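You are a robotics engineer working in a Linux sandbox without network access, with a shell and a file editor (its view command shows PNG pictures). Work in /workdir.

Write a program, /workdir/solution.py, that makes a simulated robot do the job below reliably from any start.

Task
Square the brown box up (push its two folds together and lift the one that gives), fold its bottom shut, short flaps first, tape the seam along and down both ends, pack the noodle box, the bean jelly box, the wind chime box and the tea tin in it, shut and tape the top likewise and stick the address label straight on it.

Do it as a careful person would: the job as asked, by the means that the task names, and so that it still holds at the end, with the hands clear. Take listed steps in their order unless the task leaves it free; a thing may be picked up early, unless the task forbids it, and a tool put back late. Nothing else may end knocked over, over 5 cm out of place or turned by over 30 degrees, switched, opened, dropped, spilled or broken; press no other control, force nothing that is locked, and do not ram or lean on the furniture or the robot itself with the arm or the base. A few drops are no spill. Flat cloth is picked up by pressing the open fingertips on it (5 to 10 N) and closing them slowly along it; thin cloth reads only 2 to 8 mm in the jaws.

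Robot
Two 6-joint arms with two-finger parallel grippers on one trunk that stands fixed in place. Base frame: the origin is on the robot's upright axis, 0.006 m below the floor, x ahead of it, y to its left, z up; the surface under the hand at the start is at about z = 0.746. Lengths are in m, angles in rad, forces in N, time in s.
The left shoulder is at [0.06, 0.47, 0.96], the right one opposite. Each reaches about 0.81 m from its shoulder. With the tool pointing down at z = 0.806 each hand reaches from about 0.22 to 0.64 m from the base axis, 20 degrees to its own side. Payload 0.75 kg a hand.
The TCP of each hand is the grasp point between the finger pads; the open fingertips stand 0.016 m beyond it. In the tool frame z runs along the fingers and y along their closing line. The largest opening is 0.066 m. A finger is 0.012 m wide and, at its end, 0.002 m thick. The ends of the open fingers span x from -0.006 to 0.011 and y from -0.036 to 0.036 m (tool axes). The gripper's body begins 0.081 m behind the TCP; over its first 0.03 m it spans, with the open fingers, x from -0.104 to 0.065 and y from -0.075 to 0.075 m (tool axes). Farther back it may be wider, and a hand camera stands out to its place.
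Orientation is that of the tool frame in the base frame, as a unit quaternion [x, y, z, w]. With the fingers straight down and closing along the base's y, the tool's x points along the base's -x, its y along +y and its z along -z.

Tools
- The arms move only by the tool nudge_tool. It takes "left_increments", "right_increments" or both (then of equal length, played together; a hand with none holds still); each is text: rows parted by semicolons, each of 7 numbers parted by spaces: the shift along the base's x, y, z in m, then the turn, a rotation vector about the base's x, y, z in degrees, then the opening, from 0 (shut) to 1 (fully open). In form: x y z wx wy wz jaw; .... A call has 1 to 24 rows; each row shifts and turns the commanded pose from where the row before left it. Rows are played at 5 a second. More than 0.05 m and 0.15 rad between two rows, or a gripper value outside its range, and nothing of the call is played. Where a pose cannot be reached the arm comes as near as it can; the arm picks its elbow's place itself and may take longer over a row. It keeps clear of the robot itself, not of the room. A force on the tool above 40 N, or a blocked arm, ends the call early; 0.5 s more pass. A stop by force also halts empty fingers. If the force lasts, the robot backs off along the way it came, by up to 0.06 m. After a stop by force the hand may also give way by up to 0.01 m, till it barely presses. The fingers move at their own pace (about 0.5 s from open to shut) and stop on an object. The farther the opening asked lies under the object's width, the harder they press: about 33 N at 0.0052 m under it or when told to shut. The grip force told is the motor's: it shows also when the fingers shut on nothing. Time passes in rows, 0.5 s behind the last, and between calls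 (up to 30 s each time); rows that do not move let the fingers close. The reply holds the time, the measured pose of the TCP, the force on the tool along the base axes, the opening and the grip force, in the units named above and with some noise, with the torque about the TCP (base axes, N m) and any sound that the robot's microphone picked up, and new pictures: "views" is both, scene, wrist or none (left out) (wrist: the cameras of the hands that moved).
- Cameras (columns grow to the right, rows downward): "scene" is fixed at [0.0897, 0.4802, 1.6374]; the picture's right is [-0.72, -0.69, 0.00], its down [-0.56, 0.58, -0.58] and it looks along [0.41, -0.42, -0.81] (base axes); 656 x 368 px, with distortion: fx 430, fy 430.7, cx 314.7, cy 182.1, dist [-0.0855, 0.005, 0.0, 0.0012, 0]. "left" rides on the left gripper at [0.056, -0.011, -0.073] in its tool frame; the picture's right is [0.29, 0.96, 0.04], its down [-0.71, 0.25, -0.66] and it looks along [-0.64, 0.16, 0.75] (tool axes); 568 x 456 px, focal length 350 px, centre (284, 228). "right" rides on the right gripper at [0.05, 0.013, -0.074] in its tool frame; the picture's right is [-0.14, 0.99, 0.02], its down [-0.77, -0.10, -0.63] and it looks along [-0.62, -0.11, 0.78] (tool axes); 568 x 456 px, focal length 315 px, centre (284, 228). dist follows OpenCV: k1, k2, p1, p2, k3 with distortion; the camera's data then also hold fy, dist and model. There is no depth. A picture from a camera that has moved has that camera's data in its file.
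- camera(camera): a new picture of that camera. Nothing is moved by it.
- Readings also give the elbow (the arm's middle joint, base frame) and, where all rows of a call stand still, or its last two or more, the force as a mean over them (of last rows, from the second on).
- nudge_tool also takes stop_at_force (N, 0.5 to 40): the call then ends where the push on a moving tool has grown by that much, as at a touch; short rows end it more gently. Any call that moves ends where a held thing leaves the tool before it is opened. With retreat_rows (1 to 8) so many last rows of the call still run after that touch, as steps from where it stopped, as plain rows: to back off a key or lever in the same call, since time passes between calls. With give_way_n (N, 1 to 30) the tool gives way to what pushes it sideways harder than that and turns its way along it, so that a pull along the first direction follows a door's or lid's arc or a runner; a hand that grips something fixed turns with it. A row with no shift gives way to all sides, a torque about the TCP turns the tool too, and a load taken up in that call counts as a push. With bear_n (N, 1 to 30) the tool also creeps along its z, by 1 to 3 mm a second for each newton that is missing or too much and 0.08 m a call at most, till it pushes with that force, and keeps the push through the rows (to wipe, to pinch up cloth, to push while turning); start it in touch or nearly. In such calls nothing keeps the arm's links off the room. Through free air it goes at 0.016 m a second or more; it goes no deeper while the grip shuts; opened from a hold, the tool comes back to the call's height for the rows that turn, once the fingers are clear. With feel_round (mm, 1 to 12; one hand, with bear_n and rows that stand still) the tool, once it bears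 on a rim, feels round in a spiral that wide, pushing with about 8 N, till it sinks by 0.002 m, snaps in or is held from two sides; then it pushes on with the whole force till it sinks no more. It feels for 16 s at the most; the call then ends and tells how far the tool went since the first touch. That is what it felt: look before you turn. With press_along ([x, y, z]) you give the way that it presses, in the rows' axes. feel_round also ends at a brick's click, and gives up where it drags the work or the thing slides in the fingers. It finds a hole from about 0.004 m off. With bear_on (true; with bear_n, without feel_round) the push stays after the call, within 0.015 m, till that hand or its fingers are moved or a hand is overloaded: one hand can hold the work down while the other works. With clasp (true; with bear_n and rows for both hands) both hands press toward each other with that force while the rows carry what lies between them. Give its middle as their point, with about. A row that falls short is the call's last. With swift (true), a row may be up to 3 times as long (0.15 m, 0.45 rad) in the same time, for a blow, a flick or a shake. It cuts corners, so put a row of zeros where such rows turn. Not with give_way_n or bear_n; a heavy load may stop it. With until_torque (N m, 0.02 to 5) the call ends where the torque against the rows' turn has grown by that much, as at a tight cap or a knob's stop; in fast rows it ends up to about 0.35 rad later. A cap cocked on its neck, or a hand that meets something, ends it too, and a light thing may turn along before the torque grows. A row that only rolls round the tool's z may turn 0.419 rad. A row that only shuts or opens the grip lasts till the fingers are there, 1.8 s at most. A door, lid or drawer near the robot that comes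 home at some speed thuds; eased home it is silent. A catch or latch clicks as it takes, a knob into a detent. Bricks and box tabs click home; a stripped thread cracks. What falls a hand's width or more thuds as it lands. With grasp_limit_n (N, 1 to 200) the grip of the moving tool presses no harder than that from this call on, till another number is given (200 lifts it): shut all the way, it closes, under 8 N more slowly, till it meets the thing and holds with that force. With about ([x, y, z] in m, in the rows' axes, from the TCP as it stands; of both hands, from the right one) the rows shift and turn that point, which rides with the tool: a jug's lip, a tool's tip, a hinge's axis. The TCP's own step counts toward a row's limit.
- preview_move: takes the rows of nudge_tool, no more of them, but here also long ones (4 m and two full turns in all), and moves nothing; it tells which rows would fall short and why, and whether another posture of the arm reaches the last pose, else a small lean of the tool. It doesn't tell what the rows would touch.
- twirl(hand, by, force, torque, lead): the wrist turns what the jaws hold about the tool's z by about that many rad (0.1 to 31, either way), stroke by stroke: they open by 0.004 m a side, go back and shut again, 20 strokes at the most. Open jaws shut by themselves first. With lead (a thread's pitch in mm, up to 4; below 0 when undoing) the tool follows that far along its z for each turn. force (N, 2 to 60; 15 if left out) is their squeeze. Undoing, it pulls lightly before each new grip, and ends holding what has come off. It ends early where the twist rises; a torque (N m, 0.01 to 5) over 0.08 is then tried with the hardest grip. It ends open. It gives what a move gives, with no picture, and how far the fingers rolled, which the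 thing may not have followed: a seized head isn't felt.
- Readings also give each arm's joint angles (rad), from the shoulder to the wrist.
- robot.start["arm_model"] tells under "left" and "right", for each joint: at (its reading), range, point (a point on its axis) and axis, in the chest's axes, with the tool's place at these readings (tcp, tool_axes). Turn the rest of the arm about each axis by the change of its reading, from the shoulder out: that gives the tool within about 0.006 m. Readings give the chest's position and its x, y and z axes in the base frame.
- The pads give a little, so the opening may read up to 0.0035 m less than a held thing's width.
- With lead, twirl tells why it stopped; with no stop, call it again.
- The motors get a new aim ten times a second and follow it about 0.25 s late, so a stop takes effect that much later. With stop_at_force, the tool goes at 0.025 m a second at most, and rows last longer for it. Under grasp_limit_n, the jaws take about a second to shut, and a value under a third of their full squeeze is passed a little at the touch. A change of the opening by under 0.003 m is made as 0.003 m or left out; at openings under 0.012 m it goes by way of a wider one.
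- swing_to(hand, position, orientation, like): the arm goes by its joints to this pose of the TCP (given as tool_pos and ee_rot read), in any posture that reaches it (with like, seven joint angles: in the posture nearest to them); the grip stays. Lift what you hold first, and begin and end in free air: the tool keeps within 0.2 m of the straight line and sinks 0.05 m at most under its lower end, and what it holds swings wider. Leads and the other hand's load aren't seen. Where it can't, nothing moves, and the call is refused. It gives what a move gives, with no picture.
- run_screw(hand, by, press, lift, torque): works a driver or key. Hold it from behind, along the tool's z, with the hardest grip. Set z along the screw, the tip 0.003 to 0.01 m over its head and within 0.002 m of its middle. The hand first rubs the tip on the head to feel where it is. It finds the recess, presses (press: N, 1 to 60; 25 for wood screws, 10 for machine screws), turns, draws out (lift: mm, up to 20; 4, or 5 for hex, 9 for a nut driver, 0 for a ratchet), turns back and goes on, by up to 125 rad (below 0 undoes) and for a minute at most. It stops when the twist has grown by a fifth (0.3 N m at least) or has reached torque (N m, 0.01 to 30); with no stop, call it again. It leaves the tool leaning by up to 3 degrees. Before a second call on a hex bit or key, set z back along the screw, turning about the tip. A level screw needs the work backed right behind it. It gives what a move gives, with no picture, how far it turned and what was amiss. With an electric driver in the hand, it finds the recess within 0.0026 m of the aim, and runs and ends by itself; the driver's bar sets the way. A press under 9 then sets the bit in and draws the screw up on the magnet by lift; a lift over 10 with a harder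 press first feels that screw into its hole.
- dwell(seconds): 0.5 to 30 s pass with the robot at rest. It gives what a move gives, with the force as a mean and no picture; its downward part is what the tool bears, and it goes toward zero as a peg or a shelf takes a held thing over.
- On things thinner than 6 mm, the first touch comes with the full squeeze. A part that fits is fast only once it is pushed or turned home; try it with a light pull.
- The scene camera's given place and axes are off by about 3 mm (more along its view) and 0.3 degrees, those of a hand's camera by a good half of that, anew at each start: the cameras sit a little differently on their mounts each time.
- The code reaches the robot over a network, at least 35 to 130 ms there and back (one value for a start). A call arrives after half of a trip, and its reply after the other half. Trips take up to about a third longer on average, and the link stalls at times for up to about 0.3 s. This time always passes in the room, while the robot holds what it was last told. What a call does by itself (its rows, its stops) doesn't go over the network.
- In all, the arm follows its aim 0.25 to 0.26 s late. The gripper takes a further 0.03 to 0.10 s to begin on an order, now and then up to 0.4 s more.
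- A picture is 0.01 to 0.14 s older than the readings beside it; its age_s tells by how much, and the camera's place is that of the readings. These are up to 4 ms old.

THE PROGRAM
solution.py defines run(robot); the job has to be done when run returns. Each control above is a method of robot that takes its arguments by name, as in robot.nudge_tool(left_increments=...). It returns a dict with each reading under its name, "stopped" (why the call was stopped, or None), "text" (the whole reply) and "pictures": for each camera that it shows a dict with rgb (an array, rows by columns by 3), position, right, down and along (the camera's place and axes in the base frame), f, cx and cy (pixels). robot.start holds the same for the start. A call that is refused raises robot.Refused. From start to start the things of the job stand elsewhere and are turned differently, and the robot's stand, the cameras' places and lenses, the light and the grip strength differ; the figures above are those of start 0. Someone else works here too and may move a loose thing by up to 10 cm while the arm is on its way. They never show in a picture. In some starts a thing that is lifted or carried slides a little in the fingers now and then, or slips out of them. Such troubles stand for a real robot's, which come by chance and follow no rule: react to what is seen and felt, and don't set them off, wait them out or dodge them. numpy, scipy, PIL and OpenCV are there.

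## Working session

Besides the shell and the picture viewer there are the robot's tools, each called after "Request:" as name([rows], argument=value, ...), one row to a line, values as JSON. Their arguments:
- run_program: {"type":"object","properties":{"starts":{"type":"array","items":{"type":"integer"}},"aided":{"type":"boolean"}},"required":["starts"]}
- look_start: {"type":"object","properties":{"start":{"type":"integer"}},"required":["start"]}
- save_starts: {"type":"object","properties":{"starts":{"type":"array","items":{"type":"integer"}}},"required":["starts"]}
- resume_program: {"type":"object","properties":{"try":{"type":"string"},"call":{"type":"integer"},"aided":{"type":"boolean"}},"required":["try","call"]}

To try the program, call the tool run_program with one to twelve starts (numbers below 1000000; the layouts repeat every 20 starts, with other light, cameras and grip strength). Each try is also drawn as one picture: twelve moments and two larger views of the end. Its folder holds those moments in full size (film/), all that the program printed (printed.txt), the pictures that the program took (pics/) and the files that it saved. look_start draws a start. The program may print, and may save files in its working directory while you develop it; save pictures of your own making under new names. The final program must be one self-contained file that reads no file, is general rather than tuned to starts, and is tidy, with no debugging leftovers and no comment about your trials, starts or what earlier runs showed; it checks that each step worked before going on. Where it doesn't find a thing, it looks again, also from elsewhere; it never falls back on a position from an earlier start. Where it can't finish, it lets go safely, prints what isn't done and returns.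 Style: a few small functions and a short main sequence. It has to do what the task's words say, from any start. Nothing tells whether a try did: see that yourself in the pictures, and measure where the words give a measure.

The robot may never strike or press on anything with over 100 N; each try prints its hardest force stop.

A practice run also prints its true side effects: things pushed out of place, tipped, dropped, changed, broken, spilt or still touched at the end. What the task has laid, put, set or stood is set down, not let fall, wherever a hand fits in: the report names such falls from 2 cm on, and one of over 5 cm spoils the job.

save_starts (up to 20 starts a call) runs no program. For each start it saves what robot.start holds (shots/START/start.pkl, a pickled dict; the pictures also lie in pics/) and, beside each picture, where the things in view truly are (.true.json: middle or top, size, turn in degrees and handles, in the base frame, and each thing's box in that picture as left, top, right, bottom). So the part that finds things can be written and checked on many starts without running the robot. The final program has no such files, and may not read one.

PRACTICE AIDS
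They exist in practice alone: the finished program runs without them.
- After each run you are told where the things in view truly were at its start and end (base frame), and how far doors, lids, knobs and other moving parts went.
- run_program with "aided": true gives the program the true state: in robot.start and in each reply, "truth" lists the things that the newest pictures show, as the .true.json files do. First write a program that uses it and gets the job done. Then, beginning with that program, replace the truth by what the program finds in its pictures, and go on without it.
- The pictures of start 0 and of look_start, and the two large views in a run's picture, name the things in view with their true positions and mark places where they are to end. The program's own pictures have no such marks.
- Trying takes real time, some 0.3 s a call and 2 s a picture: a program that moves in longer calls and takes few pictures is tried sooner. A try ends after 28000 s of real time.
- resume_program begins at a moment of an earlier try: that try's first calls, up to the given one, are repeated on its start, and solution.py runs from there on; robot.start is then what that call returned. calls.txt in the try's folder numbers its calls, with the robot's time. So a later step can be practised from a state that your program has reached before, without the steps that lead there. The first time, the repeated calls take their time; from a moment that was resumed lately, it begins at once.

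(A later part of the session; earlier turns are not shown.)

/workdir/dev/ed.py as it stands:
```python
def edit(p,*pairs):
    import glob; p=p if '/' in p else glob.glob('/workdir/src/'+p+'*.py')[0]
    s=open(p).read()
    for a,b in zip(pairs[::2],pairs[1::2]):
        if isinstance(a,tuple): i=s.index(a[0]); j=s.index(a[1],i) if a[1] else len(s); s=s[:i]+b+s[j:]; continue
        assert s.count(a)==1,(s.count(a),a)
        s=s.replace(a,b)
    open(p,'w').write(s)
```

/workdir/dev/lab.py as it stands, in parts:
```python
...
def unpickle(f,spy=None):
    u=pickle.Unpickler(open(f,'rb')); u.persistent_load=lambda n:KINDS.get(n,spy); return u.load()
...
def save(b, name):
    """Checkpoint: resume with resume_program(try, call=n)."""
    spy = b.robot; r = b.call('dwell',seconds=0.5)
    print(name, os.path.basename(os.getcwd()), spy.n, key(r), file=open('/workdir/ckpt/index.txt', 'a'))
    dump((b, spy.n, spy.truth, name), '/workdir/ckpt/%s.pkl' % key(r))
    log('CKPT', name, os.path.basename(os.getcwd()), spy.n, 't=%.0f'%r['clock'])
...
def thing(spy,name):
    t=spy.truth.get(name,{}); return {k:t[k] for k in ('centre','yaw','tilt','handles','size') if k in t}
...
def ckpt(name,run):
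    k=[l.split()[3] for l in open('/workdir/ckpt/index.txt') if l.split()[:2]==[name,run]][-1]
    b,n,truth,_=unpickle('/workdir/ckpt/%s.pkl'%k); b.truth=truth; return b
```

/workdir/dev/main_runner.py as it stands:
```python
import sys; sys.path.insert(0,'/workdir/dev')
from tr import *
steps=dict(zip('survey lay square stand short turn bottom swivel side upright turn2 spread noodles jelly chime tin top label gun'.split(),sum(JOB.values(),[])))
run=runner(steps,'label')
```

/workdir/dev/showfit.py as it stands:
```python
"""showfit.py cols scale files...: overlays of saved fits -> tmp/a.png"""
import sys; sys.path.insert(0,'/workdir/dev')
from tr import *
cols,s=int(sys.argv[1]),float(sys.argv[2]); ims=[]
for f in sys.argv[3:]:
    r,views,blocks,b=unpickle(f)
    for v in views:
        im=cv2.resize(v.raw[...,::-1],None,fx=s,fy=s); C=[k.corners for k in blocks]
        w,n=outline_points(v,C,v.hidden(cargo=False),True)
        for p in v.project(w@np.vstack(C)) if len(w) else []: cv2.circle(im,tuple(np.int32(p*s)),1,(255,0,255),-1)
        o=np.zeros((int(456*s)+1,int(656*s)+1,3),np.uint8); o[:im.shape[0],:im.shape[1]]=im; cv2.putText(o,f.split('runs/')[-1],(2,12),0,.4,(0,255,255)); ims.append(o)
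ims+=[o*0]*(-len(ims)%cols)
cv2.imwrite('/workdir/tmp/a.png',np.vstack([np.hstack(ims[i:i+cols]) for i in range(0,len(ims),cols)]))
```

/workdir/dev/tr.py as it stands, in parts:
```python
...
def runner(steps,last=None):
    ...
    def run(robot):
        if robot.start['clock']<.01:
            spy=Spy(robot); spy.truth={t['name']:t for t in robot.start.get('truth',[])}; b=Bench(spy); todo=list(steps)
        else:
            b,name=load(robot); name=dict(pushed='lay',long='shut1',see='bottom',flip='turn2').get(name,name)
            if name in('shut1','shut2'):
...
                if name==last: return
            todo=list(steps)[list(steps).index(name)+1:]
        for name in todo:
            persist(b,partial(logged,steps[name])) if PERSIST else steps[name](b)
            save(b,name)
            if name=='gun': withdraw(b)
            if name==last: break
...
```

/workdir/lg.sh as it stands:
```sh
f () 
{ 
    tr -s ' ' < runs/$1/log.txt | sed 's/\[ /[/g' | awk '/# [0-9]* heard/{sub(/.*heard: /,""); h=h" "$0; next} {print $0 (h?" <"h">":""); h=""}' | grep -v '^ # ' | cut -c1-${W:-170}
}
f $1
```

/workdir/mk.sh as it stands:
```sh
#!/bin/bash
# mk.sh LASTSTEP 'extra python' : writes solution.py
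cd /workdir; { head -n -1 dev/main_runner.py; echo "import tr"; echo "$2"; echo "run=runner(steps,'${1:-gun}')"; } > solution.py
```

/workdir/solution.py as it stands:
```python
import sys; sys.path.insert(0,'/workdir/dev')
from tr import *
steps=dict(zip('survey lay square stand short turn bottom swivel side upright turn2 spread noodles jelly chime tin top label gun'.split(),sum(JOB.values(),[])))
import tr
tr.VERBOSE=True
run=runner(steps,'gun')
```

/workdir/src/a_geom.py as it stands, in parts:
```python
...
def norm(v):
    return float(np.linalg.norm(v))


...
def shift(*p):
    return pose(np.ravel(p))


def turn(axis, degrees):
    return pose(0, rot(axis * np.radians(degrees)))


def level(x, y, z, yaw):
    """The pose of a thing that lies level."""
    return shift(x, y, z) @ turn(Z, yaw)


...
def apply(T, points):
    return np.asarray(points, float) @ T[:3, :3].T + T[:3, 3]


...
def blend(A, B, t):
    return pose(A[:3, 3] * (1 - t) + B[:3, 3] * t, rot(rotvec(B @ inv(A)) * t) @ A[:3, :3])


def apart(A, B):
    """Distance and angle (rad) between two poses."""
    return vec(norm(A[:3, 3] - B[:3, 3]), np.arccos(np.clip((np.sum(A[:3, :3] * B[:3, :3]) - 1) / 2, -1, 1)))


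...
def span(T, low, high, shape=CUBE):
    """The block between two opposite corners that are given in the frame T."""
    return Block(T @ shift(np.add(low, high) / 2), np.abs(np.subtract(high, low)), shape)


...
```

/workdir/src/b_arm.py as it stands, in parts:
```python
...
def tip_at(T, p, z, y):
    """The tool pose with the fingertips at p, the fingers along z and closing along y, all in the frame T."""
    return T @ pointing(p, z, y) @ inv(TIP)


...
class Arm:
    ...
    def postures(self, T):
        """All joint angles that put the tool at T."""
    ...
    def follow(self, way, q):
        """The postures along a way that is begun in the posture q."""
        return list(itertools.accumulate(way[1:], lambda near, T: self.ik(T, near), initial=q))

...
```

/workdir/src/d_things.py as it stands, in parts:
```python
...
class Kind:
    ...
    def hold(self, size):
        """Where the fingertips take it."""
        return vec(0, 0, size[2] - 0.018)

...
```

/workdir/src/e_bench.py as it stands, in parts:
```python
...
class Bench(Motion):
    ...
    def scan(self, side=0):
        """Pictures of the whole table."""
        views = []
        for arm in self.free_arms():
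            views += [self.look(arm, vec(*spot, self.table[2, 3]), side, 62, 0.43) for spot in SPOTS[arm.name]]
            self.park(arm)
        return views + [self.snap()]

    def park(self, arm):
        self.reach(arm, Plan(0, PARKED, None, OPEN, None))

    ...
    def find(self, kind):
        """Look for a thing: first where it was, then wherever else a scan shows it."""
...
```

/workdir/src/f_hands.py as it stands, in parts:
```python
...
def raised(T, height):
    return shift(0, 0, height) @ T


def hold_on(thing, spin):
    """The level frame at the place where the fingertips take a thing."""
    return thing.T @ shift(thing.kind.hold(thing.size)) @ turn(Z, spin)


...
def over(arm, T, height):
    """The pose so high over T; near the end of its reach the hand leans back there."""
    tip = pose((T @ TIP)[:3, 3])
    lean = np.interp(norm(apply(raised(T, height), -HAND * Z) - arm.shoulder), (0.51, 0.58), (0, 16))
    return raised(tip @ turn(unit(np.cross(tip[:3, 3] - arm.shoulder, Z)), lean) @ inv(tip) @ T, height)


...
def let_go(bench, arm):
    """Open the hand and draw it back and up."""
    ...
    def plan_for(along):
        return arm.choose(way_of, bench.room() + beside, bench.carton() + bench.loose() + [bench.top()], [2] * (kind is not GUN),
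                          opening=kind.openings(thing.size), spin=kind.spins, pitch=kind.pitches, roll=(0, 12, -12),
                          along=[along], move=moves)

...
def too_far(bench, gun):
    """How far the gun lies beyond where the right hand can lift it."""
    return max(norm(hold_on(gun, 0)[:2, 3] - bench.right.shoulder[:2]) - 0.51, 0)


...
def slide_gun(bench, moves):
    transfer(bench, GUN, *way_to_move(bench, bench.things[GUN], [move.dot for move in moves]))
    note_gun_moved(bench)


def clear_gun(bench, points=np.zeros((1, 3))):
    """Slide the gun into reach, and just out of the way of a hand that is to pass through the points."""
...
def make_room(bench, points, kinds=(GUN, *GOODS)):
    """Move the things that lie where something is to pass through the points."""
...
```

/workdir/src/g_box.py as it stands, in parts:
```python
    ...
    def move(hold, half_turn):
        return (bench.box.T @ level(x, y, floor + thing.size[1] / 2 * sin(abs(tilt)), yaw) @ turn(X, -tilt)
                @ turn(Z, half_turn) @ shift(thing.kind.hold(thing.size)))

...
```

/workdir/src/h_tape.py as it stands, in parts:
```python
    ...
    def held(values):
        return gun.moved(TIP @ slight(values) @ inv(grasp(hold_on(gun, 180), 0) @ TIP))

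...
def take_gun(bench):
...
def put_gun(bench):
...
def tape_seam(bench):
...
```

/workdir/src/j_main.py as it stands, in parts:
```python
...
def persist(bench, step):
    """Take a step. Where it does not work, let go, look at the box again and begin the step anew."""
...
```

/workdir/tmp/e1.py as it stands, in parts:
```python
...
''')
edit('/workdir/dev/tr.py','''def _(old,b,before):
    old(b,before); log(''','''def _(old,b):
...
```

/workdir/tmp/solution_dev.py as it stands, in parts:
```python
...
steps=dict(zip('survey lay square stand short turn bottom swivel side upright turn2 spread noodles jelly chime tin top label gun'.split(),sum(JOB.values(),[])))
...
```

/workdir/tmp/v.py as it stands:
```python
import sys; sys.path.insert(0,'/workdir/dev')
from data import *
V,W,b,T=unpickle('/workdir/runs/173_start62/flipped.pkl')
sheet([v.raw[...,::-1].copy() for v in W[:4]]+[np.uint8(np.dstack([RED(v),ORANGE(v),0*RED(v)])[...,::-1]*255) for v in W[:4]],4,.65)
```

View /workdir/tmp/a.png

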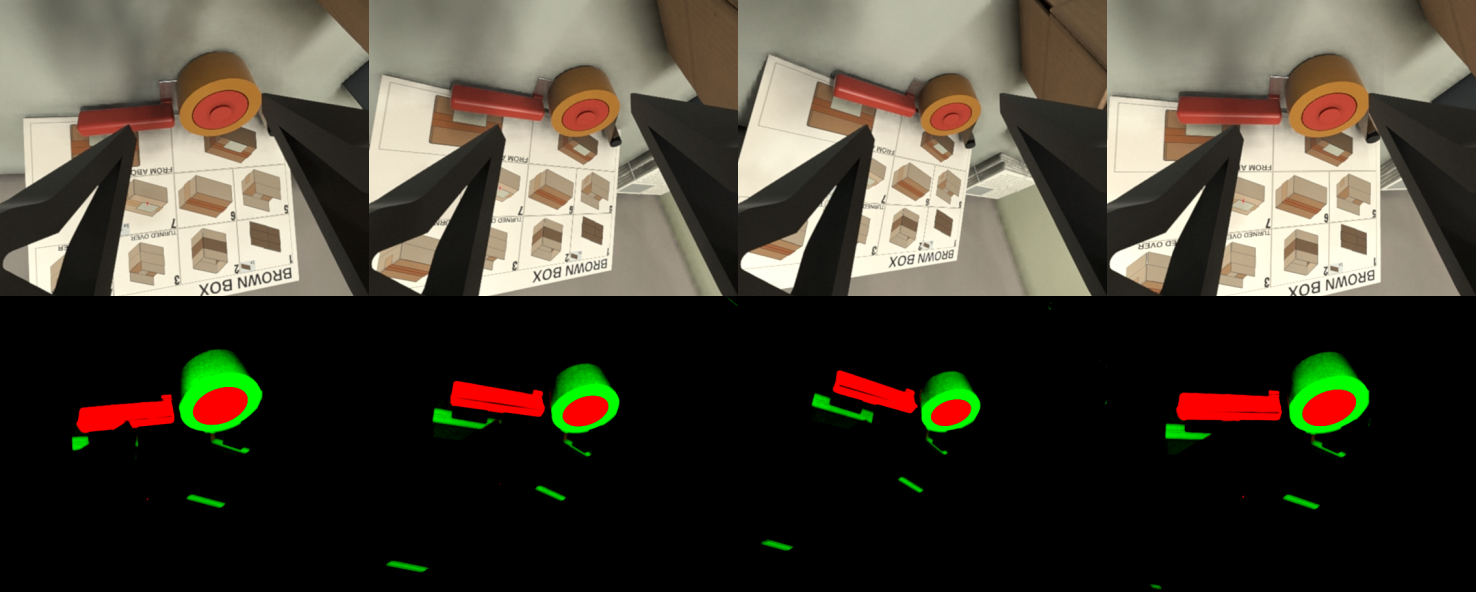

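```bash
cd /workdir && sed -i 's/draw(v,\[\])/v.raw[...,::-1].copy()/' tmp/v.py && python3 tmp/v.py; python3 - <<'EOF'
import sys; sys.path.insert(0,'/workdir/dev')
from ed import edit
edit('/workdir/dev/tr.py',"""                lab.tape_seam(b); name='bottom' if name=='shut1' else 'top'; save(b,name)
""","""                name='bottom' if name=='shut1' else 'top'; first=[lab.tape_seam]
                persist(b,partial(logged,lambda b:(first.pop() if first else steps[name])(b))); save(b,name)
""")
EOF
./mk.sh gun 'tr.VERBOSE=True'; cp -r src old/src_174
```

```text
(no output)
```

View /workdir/tmp/a.png

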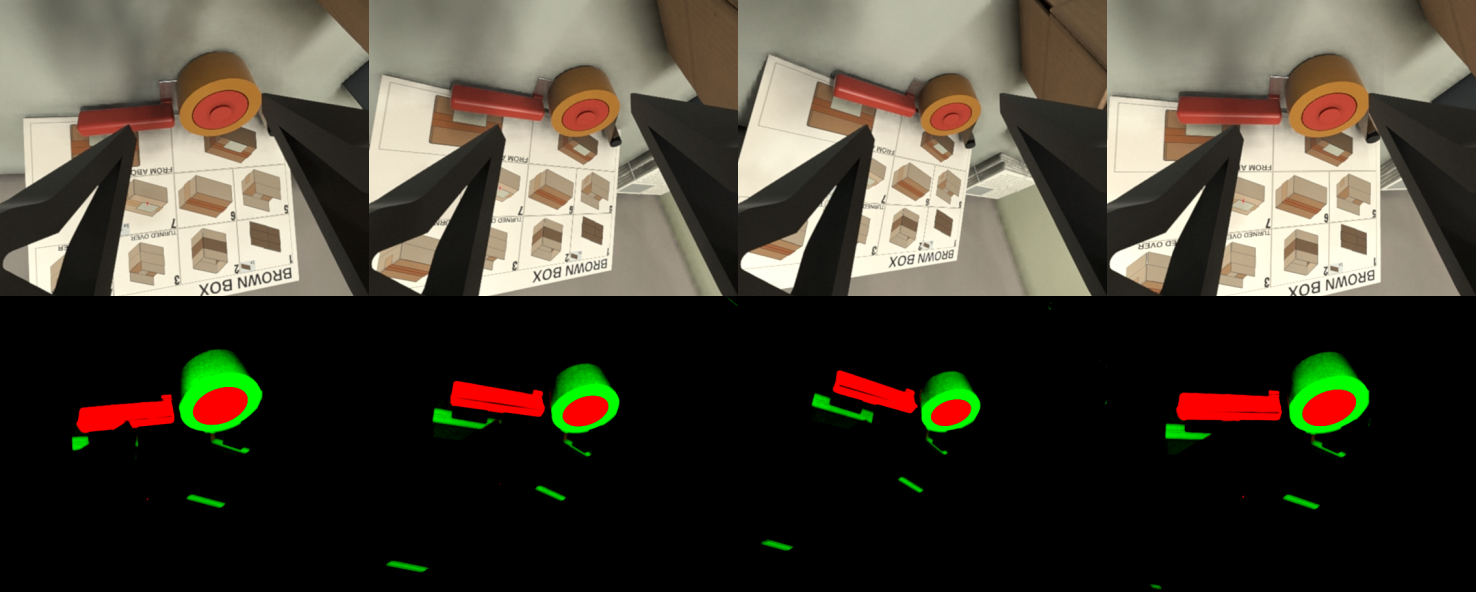

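```bash
cd /workdir && cat > tmp/e6.py <<'EOF'
import sys; sys.path.insert(0,'/workdir/dev')
from ed import edit
edit('d','openings=lambda size: [0.04],','openings=lambda size: [0.046],')
edit('f','''    def plan_for(along):
''','''    def plan_for(along, rolls):
''','''pitch=kind.pitches, roll=(0, 12, -12),
                          along=[along], move=moves)''','''pitch=kind.pitches, roll=rolls, along=[along], move=moves)''',
('    plan = plan_for(0)\n','    return arm, plan'),'''    plan = plan_for(0, (0, 12, -12))
    for too_hard, rolls in ((1.3, (0, 12, -12)), (2, (22, -22)), (2, (32, -32))):
        if plan.cost > too_hard:
            plan = min(plan, plan_for(kind.other_hold, rolls), key=lambda plan: plan.cost)
''','corners[:, 1])) > 0.006:','corners[:, 1])) > max(0.006, abs(roll) / 2400):')
edit('h',('def take_gun','    make_room(bench, gun_lane'),'''def take_gun(bench):
    """Pick the gun up. Where it lies too far off, or awry after slipping from the fingers, it is first slid to a better place."""
    gun, place = bench.find(GUN), bench.gun_place
    if too_far(bench, gun) > 0.02:
        clear_gun(bench)
    if place and max(apart(gun.T, place.T) / (0.05, 0.15)) > 1:
        slide_gun(bench, [place.T @ inv(bench.things[GUN].T)])
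''')
EOF
python3 tmp/e6.py; ./mk.sh bottom 'tr.VERBOSE=True'
```

```text
(no output)
```

Request:
resume_program(try="173_start62", call=377, aided=true)

```text
start 62: the program ran to its end; ended at 1353 s after 400 calls; force stops 0; side effects: none; picture: runs/174_start62/film.png
truly, at the start (base frame, m): brown box middle [0.487, -0.015, 0.735], turned -111.0 degrees; noodle box middle [0.429, 0.162, 0.75], turned -95.0 degrees; brown box inside top [0.446, 0.001, 0.817], turned -111.0 degrees; bean jelly box middle [0.382, 0.294, 0.749], turned 29.0 degrees; wind chime box middle [0.638, 0.335, 0.762], turned 141.0 degrees; tea tin middle [0.292, -0.268, 0.768], turned -104.0 degrees; address label middle [0.606, 0.189, 0.808], turned -100.0 degrees; brown box back bottom flap middle [0.345, -0.132, 0.745], turned to 0.0 degrees (shut 90.0, open 0.0); brown box back wall middle [0.431, -0.164, 0.745], turned to 178.0 degrees (shut 90.0, open 0.0); brown box front bottom flap middle [0.402, 0.017, 0.735], turned to 0.0 degrees (shut 90.0, open 0.0); brown box right wall middle [0.418, -0.197, 0.738], turned to 2.0 degrees (shut 90.0, open 0.0); brown box left bottom flap middle [0.418, 0.049, 0.742], turned to 0.0 degrees (shut 90.0, open 0.0); brown box left wall middle [0.5, 0.018, 0.742], turned to 2.0 degrees (shut 90.0, open 0.0); brown box back top flap middle [0.516, -0.197, 0.745], turned to 0.0 degrees (shut 90.0, open 0.0); brown box right top flap middle [0.5, -0.228, 0.738], turned to -0.0 degrees (shut 90.0, open 0.0); brown box front top flap middle [0.573, -0.047, 0.735], turned to 0.0 degrees (shut 90.0, open 0.0)
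truly, at the end (base frame, m): brown box middle [0.376, -0.094, 0.865], turned -21.0 degrees; noodle box middle [0.494, 0.267, 0.75], turned 173.0 degrees; bean jelly box middle [0.382, 0.294, 0.749], turned 29.0 degrees; wind chime box middle [0.638, 0.335, 0.762], turned 141.0 degrees; tea tin middle [0.36, -0.481, 0.768], turned -50.0 degrees; address label middle [0.606, 0.189, 0.808], turned -100.0 degrees; magazine bundle middle [0.577, 0.485, 0.751], turned -97.0 degrees
truly, parts that move: brown box back bottom flap turns from 90 (shut) to 0 (open) degrees: 0 at the start, 0 to 90.3 on the way, 53.3 at the end; brown box back wall turns from 90 (shut) to 0 (open) degrees: 178 at the start, 87.7 to 178 on the way, 87.8 at the end; brown box front bottom flap turns from 90 (shut) to 0 (open) degrees: 0 at the start, 0 to 90.3 on the way, 53.3 at the end; brown box right wall turns from 90 (shut) to 0 (open) degrees: 2 at the start, 2 to 92.3 on the way, 92.1 at the end; brown box left bottom flap turns from 90 (shut) to 0 (open) degrees: 0 at the start, 0 to 90 on the way, 89.3 at the end; brown box left wall turns from 90 (shut) to 0 (open) degrees: 2 at the start, 2 to 92.3 on the way, 92.2 at the end; brown box back top flap turns from 90 (shut) to 0 (open) degrees: 0 at the start, 0 to 0.8 on the way, 0.8 at the end; brown box right top flap turns from 90 (shut) to 0 (open) degrees: -0 at the start, -0 to 6.2 on the way, 1.1 at the end
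```

```bash
cd /workdir && W=200 ./lg.sh 174_start62 | head -60
```

```text
CKPT shut1 174_start62 378 t=729
 locate tape [-339 -344 178] 0.05 near
 locate tape [-269 -252 -162] 0.00 near
 locate tape [-237 -212 114] 0.00 near
 close tape [-80 -233 -107] z76 [13] change [33.6 -5.5]
 leaning tape gun [0.632 -0.376 0.834] yaw -11 tilt 32 share 0.13 {'centre': [0.697, -0.142, 0.762], 'yaw': 96.0, 'tilt': 0, 'handles': [[0.724, -0.233, 0.762]], 'size': [0.307, 0.125, 0.058]}
 locate tape [0 -3 -1] 0.61 
 locate tape [0 -2 -1] 0.62 near
 locate tape [-1 -2 -1] 0.66 near
 slide gun
 plan right 2.80 open=0.046 spin=170 pitc=-10 roll=32 alon=0.05 (card 30@0 strain 1.04@1/5 d=0.578 q=[0.4 1.1 0.8 -0.1 0.6 2.1]; gap -2@1)
 close tape [-1 -2 -1] z1 [28] change [-0.1 -0.2]
 locate tape [-1 -2 -1] 0.68 near
 locate tape [-1 -2 -1] 0.65 near
 slide gun
 plan right 2.72 open=0.046 spin=170 pitc=-10 roll=32 alon=0.05 (card 30@0 strain 1.04@1/5 d=0.578 q=[0.4 1.1 0.8 -0.1 0.6 2.1]; gap -2@1)
 close tape [-1 -2 -1] z1 [29] change [0. -0.1]
 locate tape [-1 -2 -1] 0.67 near
 locate tape [-1 -2 -1] 0.66 near
 slide gun
 plan right 2.80 open=0.046 spin=170 pitc=-10 roll=32 alon=0.05 (card 30@0 strain 1.04@1/5 d=0.578 q=[0.4 1.1 0.8 -0.1 0.6 2.1]; gap -2@1)
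 close tape [0 -2 -1] z1 [28] change [0.2 -0. ]
 locate tape [-1 -2 -1] 0.65 near
 locate tape [-1 -2 -1] 0.65 near
 slide gun
 plan right 2.75 open=0.046 spin=170 pitc=-10 roll=32 alon=0.05 (card 30@0 strain 1.04@1/5 d=0.578 q=[0.4 1.1 0.8 -0.1 0.6 2.1]; gap -2@1)
 close tape [0 -2 -1] z1 [28] change [0.2 0.4]
RETRY 487 Missed('the tape gun has moved') tape_seam:173>again:84>take_gun:41>clear_gun:192>slide_gun:178>transfer:123>take:48
 box [83, 83] moved [-5. -1.] 1 c=93 [87 86 84 94] err [-5. -2. 1.] -1.1 c=92 b[89 53 89 53] t[1 0 -0 1]
 locate noodle [2 -4 -1] 0.78 
 locate jelly [1 -4 -1] 0.88 
 locate chime [2 -7 0] 0.89 
 locate tea [-9 0 0] 0.81 
 locate tape [0 -3 0] 0.52 
 locate address [-1 -6 -1] 0.62 
 plan left 0.05 open=0.046 
 plan right 0.04 open=0.046 
 > hold [-0.001 -0.001 -0.001]
 box [90] moved [8. -2.] 3 c=92 [90 89 90 90] err [-4. -1. 1.] -0.8 c=92 b[90 90 90 90] t[1 0 -0 0]
CKPT shut1 174_start62 555 t=998
 locate tape [-1 -2 -1] 0.66 near
 locate tape [-1 -2 -1] 0.68 near
 slide gun
 plan right 2.77 open=0.046 spin=170 pitc=-10 roll=32 alon=0.05 (card 30@0 strain 1.04@1/5 d=0.578 q=[0.4 1.1 0.8 -0.1 0.6 2.1]; gap -2@1)
 close tape [-1 -3 -1] z1 [35] change [-0.5 -0.3]
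 locate tape [-1 -2 -1] 0.70 near
 locate tape [-1 -2 -1] 0.65 near
 slide gun
 plan right 2.78 open=0.046 spin=170 pitc=-10 roll=32 alon=0.05 (card 30@0 strain 1.04@1/5 d=0.578 q=[0.4 1.1 0.8 -0.1 0.6 2.1]; gap -2@1)
 close tape [-1 -3 -1] z1 [30] change [-0.4 -0.5]
 locate tape [0 -2 -1] 0.60 near
 locate tape [-1 -2 -1] 0.64 near
 slide gun
 plan right 2.74 open=0.046 spin=170 pitc=-10 roll=32 alon=0.05 (card 30@0 strain 1.04@1/5 d=0.578 q=[0.4 1.1 0.8 -0.1 0.6 2.1]; gap -2@1)
 close tape [-1 -2 -1] z1 [29] change [0. 0.1]
 locate tape [0 -2 -1] 0.61 near
 locate tape [-1 -2 -1] 0.65 near
 slide gun
 plan right 2.75 open=0.046 spin=170 pitc=-10 roll=32 alon=0.05 (card 30@0 strain 1.04@1/5 d=0.578 q=[0.4 1.1 0.8 -0.1 0.6 2.1]; gap -2@1)
 close tape [0 -2 -1] z1 [27] change [0. -0.1]
```

```bash
cd /workdir && python3 dev/showfit.py 2 0.9 $(ls runs/174_start62/fit_4[3-9]*close.pkl | head -2); cat runs/16[3-9]*/log.txt runs/170*/log.txt | grep '^  close' | grep -v 'change \[ *nan' | tr -s ' ' | awk '{k=$2; match($0,/\[[0-9]+\] change/); s=substr($0,RSTART+1,RLENGTH-9); print k,s}' | sort -k1,1 -k2n | awk '{a[$1]=a[$1]" "$2} END{for(k in a) print k,substr(a[k],1,100)}'
```

```text
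tape  38 40 40 42 42 43 43 43 44 44 45 45 46 47 47 47 47 49 49 50 50 50 51 51 51 52 52 52 53 53 53 54 55 
noodle  0 37 38 42 42 43 43 44 44 44 44 44 45 45 45 46 46 46 47 47 47 48 49 50 51 56 57 59 59 61 62 62 63 6
chime  28 55 61 62 65 65 67 67 68 69 69 70 70 71 71 72 72 73 75 75 77 77 77 77 78 79 79 80 80 81 81 82 82 
jelly  15 52 54 58 59 59 65 68 69 69 70 72 75 76 76 77 77 79 81 81 82 83 83 84 84 85 85 86 87 87 87 88 89 
tea  0 3 16 20 20 32 38 41 46 46 48 51 52 52 52 52 53 53 53 53 54 55 56 64 66 67 68 69 69 69 70 71 71 71
```

View /workdir/tmp/a.png

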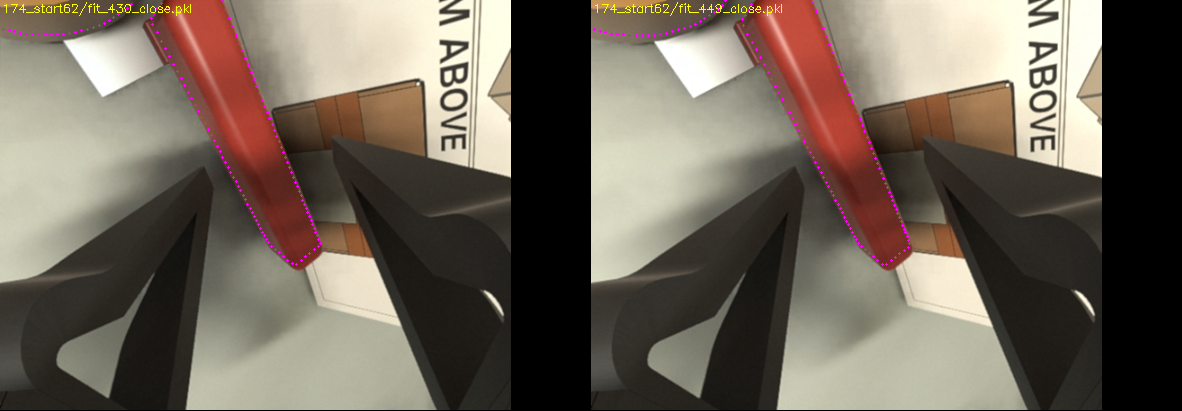

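```bash
cd /workdir && cat > tmp/e7.py <<'EOF'
import sys; sys.path.insert(0,'/workdir/dev')
from ed import edit
edit('f','''    if share < 0.4 or max(apart(seen.T, thing.T) / (0.012, 0.12)) > 1:
''','''    off = max(apart(seen.T, thing.T) / (0.012, 0.12))
    if off > 1 or share < 0.2 + 0.2 * off:
''')
edit('j','''    """Put back what the hands hold, and take them clear of the work."""
''','''    """Put back what the hands hold, and take them clear of the work. Flaps that were held down spring back."""
    was_held = bench.left.busy
''','''        let_go(bench, arm)
    for arm in bench.arms:
''','''        let_go(bench, arm)
    if was_held:
        bench.box.upper[LONG] = np.minimum(bench.box.upper[LONG], 90 * KEPT)
    for arm in bench.arms:
''')
EOF
python3 tmp/e7.py
```

```text
(no output)
```

Request:
resume_program(try="173_start62", call=377, aided=true)

```text
start 62: the program ran to its end; ended at 845 s after 74 calls; force stops 0; side effects: gift box back bottom is still touched; gift box front bottom is still touched; gift gun is still touched; picture: runs/175_start62/film.png
truly, at the start (base frame, m): brown box middle [0.487, -0.015, 0.735], turned -111.0 degrees; noodle box middle [0.429, 0.162, 0.75], turned -95.0 degrees; brown box inside top [0.446, 0.001, 0.817], turned -111.0 degrees; bean jelly box middle [0.382, 0.294, 0.749], turned 29.0 degrees; wind chime box middle [0.638, 0.335, 0.762], turned 141.0 degrees; tea tin middle [0.292, -0.268, 0.768], turned -104.0 degrees; address label middle [0.606, 0.189, 0.808], turned -100.0 degrees; brown box back bottom flap middle [0.345, -0.132, 0.745], turned to 0.0 degrees (shut 90.0, open 0.0); brown box back wall middle [0.431, -0.164, 0.745], turned to 178.0 degrees (shut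 90.0, open 0.0); brown box front bottom flap middle [0.402, 0.017, 0.735], turned to 0.0 degrees (shut 90.0, open 0.0); brown box right wall middle [0.418, -0.197, 0.738], turned to 2.0 degrees (shut 90.0, open 0.0); brown box left bottom flap middle [0.418, 0.049, 0.742], turned to 0.0 degrees (shut 90.0, open 0.0); brown box left wall middle [0.5, 0.018, 0.742], turned to 2.0 degrees (shut 90.0, open 0.0); brown box back top flap middle [0.516, -0.197, 0.745], turned to 0.0 degrees (shut 90.0, open 0.0); brown box right top flap middle [0.5, -0.228, 0.738], turned to -0.0 degrees (shut 90.0, open 0.0); brown box front top flap middle [0.573, -0.047, 0.735], turned to 0.0 degrees (shut 90.0, open 0.0)
truly, at the end (base frame, m): brown box middle [0.395, -0.107, 0.865], turned -29.0 degrees; noodle box middle [0.494, 0.267, 0.75], turned 173.0 degrees; brown box inside top [0.434, -0.035, 0.909], turned -29.0 degrees; bean jelly box middle [0.382, 0.294, 0.749], turned 29.0 degrees; wind chime box middle [0.638, 0.335, 0.762], turned 141.0 degrees; tea tin middle [0.36, -0.481, 0.768], turned -50.0 degrees; address label middle [0.606, 0.189, 0.808], turned -100.0 degrees; brown box left bottom flap middle [0.365, 0.004, 0.911], turned to 90.0 degrees (shut 90.0, open 0.0); brown box back bottom flap middle [0.448, 0.004, 0.915], turned to 90.3 degrees (shut 90.0, open 0.0); brown box front bottom flap middle [0.414, -0.071, 0.915], turned to 90.3 degrees (shut 90.0, open 0.0); red tape gun middle [0.602, -0.236, 0.796], turned 95.0 degrees; brown box left wall middle [0.329, 0.022, 0.865], turned to 92.2 degrees (shut 90.0, open 0.0); brown box right bottom flap middle [0.497, -0.071, 0.911], turned to 90.0 degrees (shut 90.0, open 0.0); brown box right wall middle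 [0.534, -0.089, 0.865], turned to 92.2 degrees (shut 90.0, open 0.0); brown box left top flap middle [0.329, 0.022, 0.777], turned to -0.0 degrees (shut 90.0, open 0.0); brown box front top flap middle [0.395, -0.106, 0.773], turned to 1.0 degrees (shut 90.0, open 0.0)
truly, parts that move: brown box back bottom flap turns from 90 (shut) to 0 (open) degrees: 0 at the start, 0 to 90.3 on the way, 90.3 at the end; brown box back wall turns from 90 (shut) to 0 (open) degrees: 178 at the start, 87.7 to 178 on the way, 87.7 at the end; brown box front bottom flap turns from 90 (shut) to 0 (open) degrees: 0 at the start, 0 to 90.3 on the way, 90.3 at the end; brown box right wall turns from 90 (shut) to 0 (open) degrees: 2 at the start, 2 to 92.3 on the way, 92.2 at the end; brown box left bottom flap turns from 90 (shut) to 0 (open) degrees: 0 at the start, 0 to 90 on the way, 90 at the end; brown box left wall turns from 90 (shut) to 0 (open) degrees: 2 at the start, 2 to 92.3 on the way, 92.2 at the end; brown box back top flap turns from 90 (shut) to 0 (open) degrees: 0 at the start, 0 to 0 on the way, 0 at the end; brown box right top flap turns from 90 (shut) to 0 (open) degrees: -0 at the start, -0 to 1.2 on the way, 1.2 at the end
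```

```bash
cd /workdir && W=200 ./lg.sh 175_start62 | tail -n +9 | head -50
```

```text
 locate tape [0 -2 -1] 0.65 near
 slide gun
 plan right 2.83 open=0.046 spin=170 pitc=-10 roll=32 alon=0.05 (card 30@0 strain 1.04@1/5 d=0.578 q=[0.4 1.1 0.8 -0.1 0.6 2.1]; gap -2@1)
 close tape [-1 -2 -1] z1 [26] change [-0.1 0.1]
 locate tape [-3 -2 -1] 0.64 near
 gun home [-217. 87.] -114
 by [-0.088 -0.092]
 slide gun
 plan right 0.45 open=0.046 spin=190 pitc=-20 roll=12 alon=0 (card 30@0 strain 0.63@4/5 d=0.316 q=[0.1 0.4 2.2 2.6 -0.2 0.9]; gap 11@4)
 close tape [-4 -3 -1] z1 [53] change [-1.3 -1. ]
RETRY 450 Trouble('the right hand cannot reach [0.493 -0.411 0.767]') tape_seam:173>again:85>take_gun:43>slide_gun:179>transfer:127>put:117>go:342>move:336>ik:122
FAIL IndexError('list index out of range') run:70>run:69>persist:47>withdraw:20>put_gun:55
```

```bash
cd /workdir && cat > tmp/e8.py <<'EOF'
import sys; sys.path.insert(0,'/workdir/dev')
from ed import edit
edit('b',('    def follow(self, way, q):','    def exits'),'''    def follow(self, way, q):
        """The postures along a way that is begun in the posture q, and more between them where they differ much."""
        path = [q]
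        for A, B in zip(way, way[1:]):
            parts = int(np.abs(self.ik(B, path[-1]) - path[-1]).max() / 0.7) + 1
            for T in [blend(A, B, k / parts) for k in range(1, parts)] + [B]:
                path.append(self.ik(T, path[-1]))
        return path

    def effort(self, way):
        """How hard it is on the arm to follow a way, and the posture to begin it in."""
        options = [(np.inf, None)]
        for q in self.postures(way[0]):
            with suppress(Trouble):
                path = self.follow(way, q)
                if np.abs(np.diff(path, axis=0)).max(initial=0) < 1.2:
                    options.append((0.7 * max(map(self.strain, path)) ** 3 + 0.08 * norm((q - self.goal) * LEVER), q))
        return min(options, key=lambda option: option[0])

''')
edit('d','''    other_hold = 0.0  # how far along it may be taken where its usual hold is hard to get at''','''    other_holds = (0,)  # how far along it may be taken where its usual hold is hard to get at''',
'0.032), other_hold=-0.033)','0.032), other_holds=(-0.033, 0.033))','0.03), other_hold=-0.033)','0.03), other_holds=(-0.033, 0.033))',
'other_hold=0.05)','other_holds=(-0.05,))','spins=(180, 175, 185, 170, 190), force=200','spins=(180, 0), force=200')
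edit('h','opening=[0.04], spin=GUN.spins)','''opening=[0.04],
                              spin=(180, 175, 185, 170, 190))''')
edit('f',('def hold_on','def over'),'''def hold_on(thing, spin, along=0):
    """The level frame at the place where the fingertips take a thing."""
    return thing.T @ shift(thing.kind.hold(thing.size) + along * X) @ turn(Z, spin)


def grasp(hold, pitch, roll=0):
    return tip_at(hold @ turn(X, roll), (0, 0, 0), (sin(pitch), 0, -cos(pitch)), Y)


''','raised(grasp(hold_on(thing, spin), pitch, roll, along), 0.045)','raised(grasp(hold_on(thing, spin, along), pitch, roll), 0.045)',
'T = grasp(hold_on(seen, spin), pitch, roll, along)','T = grasp(hold_on(seen, spin, along), pitch, roll)',
'grasp(hold_on(seen, squarely), pitch, 0, along)','grasp(hold_on(seen, squarely, along), pitch)',
'''        here, there = grasp(hold_on(thing, spin), pitch, roll, along), grasp(move(hold_on(thing, spin)), pitch, 0, along)
''','''        usual, hold = hold_on(thing, spin), hold_on(thing, spin, along)
        here, there = grasp(hold, pitch, roll), grasp(move(usual) @ inv(usual) @ hold, pitch)
''','def plan_for(along, rolls):','def plan_for(holds, rolls):','along=[along], move','along=holds, move','plan = plan_for(0, (0, 12, -12))','plan = plan_for([0], (0, 12, -12))',
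'plan_for(kind.other_hold, rolls)','plan_for(kind.other_holds, rolls)')
edit('j',('def withdraw','def find_box_anew'),'''def put_back(bench, arm):
    """Return what a hand holds aloft to where it was taken."""
    if not arm.held or arm.width < 0.01 or (arm.at @ arm.held.T)[2, 3] < bench.table[2, 3] + 0.012:
        return
    bench.go(arm, raised(arm.aim, 0.04), speed=0.05)
    if arm.held.kind is GUN:
        put_gun(bench)
    else:
        T = bench.things[arm.held.kind].T @ inv(arm.held.T)
        put(bench, arm, [over(arm, T, ABOVE), raised(T, 0.04), T], OPEN)


def withdraw(bench):
    """Take the hands clear of the work. Flaps that were held down spring back."""
    was_held = bench.left.busy
    for arm in bench.arms[::-1]:
        put_back(bench, arm)
        let_go(bench, arm)
    if was_held:
        bench.box.upper[LONG] = np.minimum(bench.box.upper[LONG], 90 * KEPT)
    for arm in bench.arms:
        with suppress(Trouble):
            bench.park(arm)


''')
EOF
python3 tmp/e8.py; grep -n "grasp(" src/*.py | cut -c1-170
```

```text
src/f_hands.py:15:def grasp(hold, pitch, roll=0):
src/f_hands.py:44:    bench.go(arm, raised(grasp(hold_on(thing, spin, along), pitch, roll), 0.045))
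src/f_hands.py:50:    T = grasp(hold_on(seen, spin, along), pitch, roll)
src/f_hands.py:56:    arm.carry(seen.moved(inv(grasp(hold_on(seen, squarely, along), pitch))))
src/f_hands.py:96:        here, there = grasp(hold, pitch, roll), grasp(move(usual) @ inv(usual) @ hold, pitch)
src/f_hands.py:154:        T = raised(move @ grasp(hold_on(gun, spin), 0), gun.T[2, 3] - lowest)
src/g_box.py:48:        T = grasp(level(x, y, place[2, 3] + 2 * CARD, yaw_of(box.T) - ACROSS + arm.sign * bearing), 5)
src/h_tape.py:21:        return gun.moved(TIP @ slight(values) @ inv(grasp(hold_on(gun, 180), 0) @ TIP))
```

Request:
resume_program(try="173_start62", call=377, aided=true)

```text
start 62: the program ran to its end; ended at 1040 s after 216 calls; force stops 0; side effects: none; picture: runs/176_start62/film.png
truly, at the start (base frame, m): brown box middle [0.487, -0.015, 0.735], turned -111.0 degrees; noodle box middle [0.429, 0.162, 0.75], turned -95.0 degrees; brown box inside top [0.446, 0.001, 0.817], turned -111.0 degrees; bean jelly box middle [0.382, 0.294, 0.749], turned 29.0 degrees; wind chime box middle [0.638, 0.335, 0.762], turned 141.0 degrees; tea tin middle [0.292, -0.268, 0.768], turned -104.0 degrees; address label middle [0.606, 0.189, 0.808], turned -100.0 degrees; brown box back bottom flap middle [0.345, -0.132, 0.745], turned to 0.0 degrees (shut 90.0, open 0.0); brown box back wall middle [0.431, -0.164, 0.745], turned to 178.0 degrees (shut 90.0, open 0.0); brown box front bottom flap middle [0.402, 0.017, 0.735], turned to 0.0 degrees (shut 90.0, open 0.0); brown box right wall middle [0.418, -0.197, 0.738], turned to 2.0 degrees (shut 90.0, open 0.0); brown box left bottom flap middle [0.418, 0.049, 0.742], turned to 0.0 degrees (shut 90.0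, open 0.0); brown box left wall middle [0.5, 0.018, 0.742], turned to 2.0 degrees (shut 90.0, open 0.0); brown box back top flap middle [0.516, -0.197, 0.745], turned to 0.0 degrees (shut 90.0, open 0.0); brown box right top flap middle [0.5, -0.228, 0.738], turned to -0.0 degrees (shut 90.0, open 0.0); brown box front top flap middle [0.573, -0.047, 0.735], turned to 0.0 degrees (shut 90.0, open 0.0)
truly, at the end (base frame, m): brown box middle [0.384, -0.087, 0.865], turned -20.0 degrees; noodle box middle [0.494, 0.267, 0.75], turned 173.0 degrees; bean jelly box middle [0.382, 0.294, 0.749], turned 29.0 degrees; wind chime box middle [0.638, 0.335, 0.762], turned 141.0 degrees; tea tin middle [0.36, -0.481, 0.768], turned -50.0 degrees; address label middle [0.606, 0.189, 0.808], turned -100.0 degrees; magazine bundle middle [0.577, 0.485, 0.751], turned -97.0 degrees
truly, parts that move: brown box back bottom flap turns from 90 (shut) to 0 (open) degrees: 0 at the start, 0 to 90.3 on the way, 53.3 at the end; brown box back wall turns from 90 (shut) to 0 (open) degrees: 178 at the start, 87.7 to 178 on the way, 87.7 at the end; brown box front bottom flap turns from 90 (shut) to 0 (open) degrees: 0 at the start, 0 to 90.3 on the way, 53.3 at the end; brown box right wall turns from 90 (shut) to 0 (open) degrees: 2 at the start, 2 to 92.3 on the way, 92.2 at the end; brown box left bottom flap turns from 90 (shut) to 0 (open) degrees: 0 at the start, 0 to 90 on the way, 89.3 at the end; brown box left wall turns from 90 (shut) to 0 (open) degrees: 2 at the start, 2 to 92.3 on the way, 92.2 at the end; brown box back top flap turns from 90 (shut) to 0 (open) degrees: 0 at the start, 0 to 1.3 on the way, 1.3 at the end; brown box right top flap turns from 90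 (shut) to 0 (open) degrees: -0 at the start, -0 to 1.2 on the way, 1.1 at the end
```

```bash
cd /workdir && W=200 ./lg.sh 176_start62 | tail -n +9 | head -50
```

```text
 locate tape [0 -2 -1] 0.61 near
 slide gun
 plan right 6.87 open=0.046 spin=0 pitc=10 roll=-32 alon=-0.05 (card 30@0 strain 1.16@1/5 d=0.587 q=[0.3 1.2 0.7 0.1 0.7 -1.4]; gap -14@1)
RETRY 426 Trouble('the right hand has no room or no reach') tape_seam:174>again:85>take_gun:42>clear_gun:194>slide_gun:180>transfer:125>take:42>reach:58
 box [88] moved [-2. 1.] 0 c=93 [90 54 89 52] err [-4. -0. 1.] -1.2 c=92 b[89 53 89 53] t[1 1 -0 1]
 locate noodle [2 -4 -1] 0.78 
 locate jelly [1 -3 -1] 0.90 
 locate chime [2 -7 0] 0.89 
 locate tea [-9 0 0] 0.83 
 locate tape [1 -3 0] 0.52 
 locate address [0 -6 -1] 0.64 
 plan left 0.05 open=0.046 
 plan right 0.04 open=0.046 
 > hold [-0. -0.001 -0.001]
 box [87] moved [9. -2.] 3 c=92 [90 89 90 90] err [-4. -1. 1.] -0.8 c=92 b[90 90 90 90] t[1 1 -0 0]
CKPT shut1 176_start62 494 t=894
 locate tape [-1 -2 -1] 0.68 near
 locate tape [0 -2 -1] 0.66 near
 slide gun
 plan right 6.83 open=0.046 spin=0 pitc=10 roll=-32 alon=-0.05 (card 30@0 strain 1.16@1/5 d=0.587 q=[0.3 1.2 0.7 0. 0.7 -1.4]; gap -14@1)
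RETRY 506 Trouble('the right hand has no room or no reach') seal_bottom:5>tape_seam:174>again:85>take_gun:42>clear_gun:194>slide_gun:180>transfer:125>take:42>reach:58
 box [84, 85] moved [-21. 14.] -0 c=93 [92 54 89 52] err [-4. -0. 1.] -1.2 c=92 b[89 53 89 53] t[1 1 -0 0]
 locate noodle [2 -4 -1] 0.78 
 locate jelly [1 -4 -1] 0.87 
 locate chime [2 -7 -1] 0.88 
 locate tea [-9 0 0] 0.82 
 locate tape [1 -3 0] 0.51 
 locate address [0 -6 -1] 0.65 
 plan left 0.05 open=0.046 
 plan right 0.04 open=0.046 
 > hold [0.001 -0.001 -0.002]
 box [90] moved [10. -2.] 5 c=92 [90 89 90 90] err [-4. -0. 1.] -0.9 c=92 b[90 90 90 90] t[1 1 -0 0]
CKPT shut1 176_start62 573 t=1008
 locate tape [-1 -2 -1] 0.64 near
 locate tape [-1 -2 -1] 0.68 near
 slide gun
 plan right 6.83 open=0.046 spin=0 pitc=10 roll=-32 alon=-0.05 (card 30@0 strain 1.16@1/5 d=0.587 q=[0.3 1.2 0.7 0.1 0.7 -1.4]; gap -14@1)
RETRY 585 Trouble('the right hand has no room or no reach') seal_bottom:5>tape_seam:174>again:85>take_gun:42>clear_gun:194>slide_gun:180>transfer:125>take:42>reach:58
FAIL Trouble('the right hand has no room or no reach') persist:51>seal_bottom:5>tape_seam:174>again:85>take_gun:42>clear_gun:194>slide_gun:180>transfer:125>take:42>reach:58
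```

```bash
cd /workdir && cat > tmp/e9.py <<'EOF'
import sys; sys.path.insert(0,'/workdir/dev')
from ed import edit
edit('e',('        """The robot\'s platform','    def top('),'''        """The robot's platform, the scene camera, what leans at the back of the table and the walls at its ends."""
        back = self.table @ shift(DEPTH + 0.02, 0, 0) @ turn(Y, 12)
        return [span(BASE, (-0.4, -0.6, 0), (0.178, 0.6, 0.83)), self.scene_camera, span(back, (0, -1, 0), (1, 1, 0.3)),
                span(self.table, (-1, 0.61, 0), (1, 1, 1)), span(self.table, (-1, -1, 0), (1, -0.68, 1))]

''')
EOF
python3 tmp/e9.py
```

```text
(no output)
```

Request:
resume_program(try="173_start62", call=377, aided=true)

```text
start 62: the program ran to its end; ended at 1038 s after 216 calls; force stops 0; side effects: none; picture: runs/177_start62/film.png
truly, at the start (base frame, m): brown box middle [0.487, -0.015, 0.735], turned -111.0 degrees; noodle box middle [0.429, 0.162, 0.75], turned -95.0 degrees; brown box inside top [0.446, 0.001, 0.817], turned -111.0 degrees; bean jelly box middle [0.382, 0.294, 0.749], turned 29.0 degrees; wind chime box middle [0.638, 0.335, 0.762], turned 141.0 degrees; tea tin middle [0.292, -0.268, 0.768], turned -104.0 degrees; address label middle [0.606, 0.189, 0.808], turned -100.0 degrees; brown box back bottom flap middle [0.345, -0.132, 0.745], turned to 0.0 degrees (shut 90.0, open 0.0); brown box back wall middle [0.431, -0.164, 0.745], turned to 178.0 degrees (shut 90.0, open 0.0); brown box front bottom flap middle [0.402, 0.017, 0.735], turned to 0.0 degrees (shut 90.0, open 0.0); brown box right wall middle [0.418, -0.197, 0.738], turned to 2.0 degrees (shut 90.0, open 0.0); brown box left bottom flap middle [0.418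, 0.049, 0.742], turned to 0.0 degrees (shut 90.0, open 0.0); brown box left wall middle [0.5, 0.018, 0.742], turned to 2.0 degrees (shut 90.0, open 0.0); brown box back top flap middle [0.516, -0.197, 0.745], turned to 0.0 degrees (shut 90.0, open 0.0); brown box right top flap middle [0.5, -0.228, 0.738], turned to -0.0 degrees (shut 90.0, open 0.0); brown box front top flap middle [0.573, -0.047, 0.735], turned to 0.0 degrees (shut 90.0, open 0.0)
truly, at the end (base frame, m): brown box middle [0.379, -0.088, 0.865], turned -22.0 degrees; noodle box middle [0.494, 0.267, 0.75], turned 173.0 degrees; bean jelly box middle [0.382, 0.294, 0.749], turned 29.0 degrees; wind chime box middle [0.638, 0.335, 0.762], turned 141.0 degrees; tea tin middle [0.36, -0.481, 0.768], turned -50.0 degrees; address label middle [0.606, 0.189, 0.808], turned -100.0 degrees; magazine bundle middle [0.577, 0.485, 0.751], turned -97.0 degrees
truly, parts that move: brown box back bottom flap turns from 90 (shut) to 0 (open) degrees: 0 at the start, 0 to 90.3 on the way, 53.3 at the end; brown box back wall turns from 90 (shut) to 0 (open) degrees: 178 at the start, 87.7 to 178 on the way, 87.8 at the end; brown box front bottom flap turns from 90 (shut) to 0 (open) degrees: 0 at the start, 0 to 90.3 on the way, 53.3 at the end; brown box right wall turns from 90 (shut) to 0 (open) degrees: 2 at the start, 2 to 92.3 on the way, 92.2 at the end; brown box left bottom flap turns from 90 (shut) to 0 (open) degrees: 0 at the start, 0 to 90 on the way, 89.3 at the end; brown box left wall turns from 90 (shut) to 0 (open) degrees: 2 at the start, 2 to 92.3 on the way, 92.2 at the end; brown box back top flap turns from 90 (shut) to 0 (open) degrees: 0 at the start, 0 to 0.6 on the way, 0.4 at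 the end; brown box right top flap turns from 90 (shut) to 0 (open) degrees: -0 at the start, -0 to 1.2 on the way, 1.1 at the end
```

```bash
cd /workdir && W=200 ./lg.sh 177_start62 | tail -n +9 | grep -v '^ >' | head -34
```

```text
 locate tape [0 -2 -1] 0.62 near
 slide gun
 plan right 3.43 open=0.046 spin=180 pitc=-10 roll=32 alon=-0.05 (card 30@0 strain 1.15@1/5 d=0.586 q=[0.3 1.2 0.7 0.1 0.7 1.7]; gap -4@1)
RETRY 426 Trouble('the right hand has no room or no reach') tape_seam:174>again:85>take_gun:42>clear_gun:194>slide_gun:180>transfer:125>take:42>reach:59
 box [88] moved [-3. 1.] -0 c=93 [90 54 90 52] err [-4. -0. 1.] -1.1 c=92 b[89 53 89 53] t[1 1 -0 1]
 locate noodle [2 -4 -1] 0.78 
 locate jelly [1 -3 -1] 0.88 
 locate chime [2 -7 0] 0.88 
 locate tea [-9 0 0] 0.80 
 locate tape [1 -3 0] 0.50 
 locate address [0 -6 -1] 0.65 
 plan left 0.05 open=0.046 
 plan right 0.04 open=0.046 
 box [89] moved [9. -3.] 3 c=92 [90 89 90 90] err [-4. -0. 1.] -0.7 c=92 b[90 90 90 90] t[1 1 -0 0]
CKPT shut1 177_start62 494 t=892
 locate tape [-1 -2 -1] 0.63 near
 locate tape [-1 -2 -1] 0.68 near
 slide gun
 plan right 3.35 open=0.046 spin=180 pitc=-10 roll=32 alon=-0.05 (card 30@0 strain 1.14@1/5 d=0.586 q=[0.3 1.2 0.7 0.1 0.7 1.7]; gap -4@1)
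RETRY 506 Trouble('the right hand has no room or no reach') seal_bottom:5>tape_seam:174>again:85>take_gun:42>clear_gun:194>slide_gun:180>transfer:125>take:42>reach:59
 box [85] moved [-21. 13.] 0 c=93 [90 54 90 52] err [-4. -0. 1.] -1.2 c=92 b[89 53 89 53] t[1 0 -0 1]
 locate noodle [2 -4 -1] 0.77 
 locate jelly [1 -4 -1] 0.86 
 locate chime [2 -7 -1] 0.88 
 locate tea [-9 0 0] 0.81 
 locate tape [1 -3 0] 0.54 
 locate address [-1 -6 -1] 0.63 
 plan left 0.05 open=0.046 
 plan right 0.04 open=0.046 
 box [86] moved [8. -2.] 3 c=92 [90 89 90 90] err [-4. -0. 1.] -0.9 c=92 b[90 90 90 90] t[1 0 -0 -0]
CKPT shut1 177_start62 573 t=1005
 locate tape [0 -3 -1] 0.63 near
 locate tape [0 -2 -1] 0.59 near
 slide gun
```

```bash
cd /workdir && cat > tmp/lay.py <<'EOF'
import sys; sys.path.insert(0,'/workdir/dev')
from data import *
S={int(l.split()[1].split('start')[1])%20:l.split()[1] for l in open('/workdir/ckpt/index.txt') if l.startswith('survey')}
o=[]
for s in range(20):
    b=ckpt('survey',S[s]); T=unpickle(f'/workdir/runs/{S[s]}/scan.pkl')[2]; t=T['box leaflet']
    if s==0: print(t)
    L=level(*t['centre'],t['yaw']); h=np.ptp(t['foot_top_z']); run=h/np.tan(np.radians(t['tilt']))/2 if t['tilt']>45 else h*np.tan(np.radians(t['tilt']))/2
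    o.append(apply(inv(b.table)@L,[(-.15,-run,0),(.15,-run,0)])[:,0].min())
print(np.round(sorted(o),3))
EOF
python3 tmp/lay.py
```

```text
Traceback (most recent call last):
  File "/workdir/tmp/lay.py", line 6, in <module>
    b=ckpt('survey',S[s]); T=unpickle(f'/workdir/runs/{S[s]}/scan.pkl')[2]; t=T['box leaflet']
                                                                              ~^^^^^^^^^^^^^^^
KeyError: 'box leaflet'
```

```bash
cd /workdir && sed -i "s/; t=T\['box leaflet'\]/; t=T.get('box leaflet')\n    if not t: continue/; s/if s==0: print(t)/if not o: print(t)/" tmp/lay.py && python3 tmp/lay.py
```

```text
{'name': 'box leaflet', 'centre': [0.85, -0.057, 0.873], 'size': [0.42, 0.193, 0.265], 'yaw': -94.0, 'tilt': 0, 'foot_top_z': [0.74, 1.005]}
[0.456 0.461 0.561]
```

```bash
cd /workdir && sed -i 's/shift(DEPTH + 0.02, 0, 0) @ turn(Y, 12)/shift(DEPTH + 0.02, 0, 0) @ turn(Y, 25)/' src/e_bench.py
```

```text
(no output)
```

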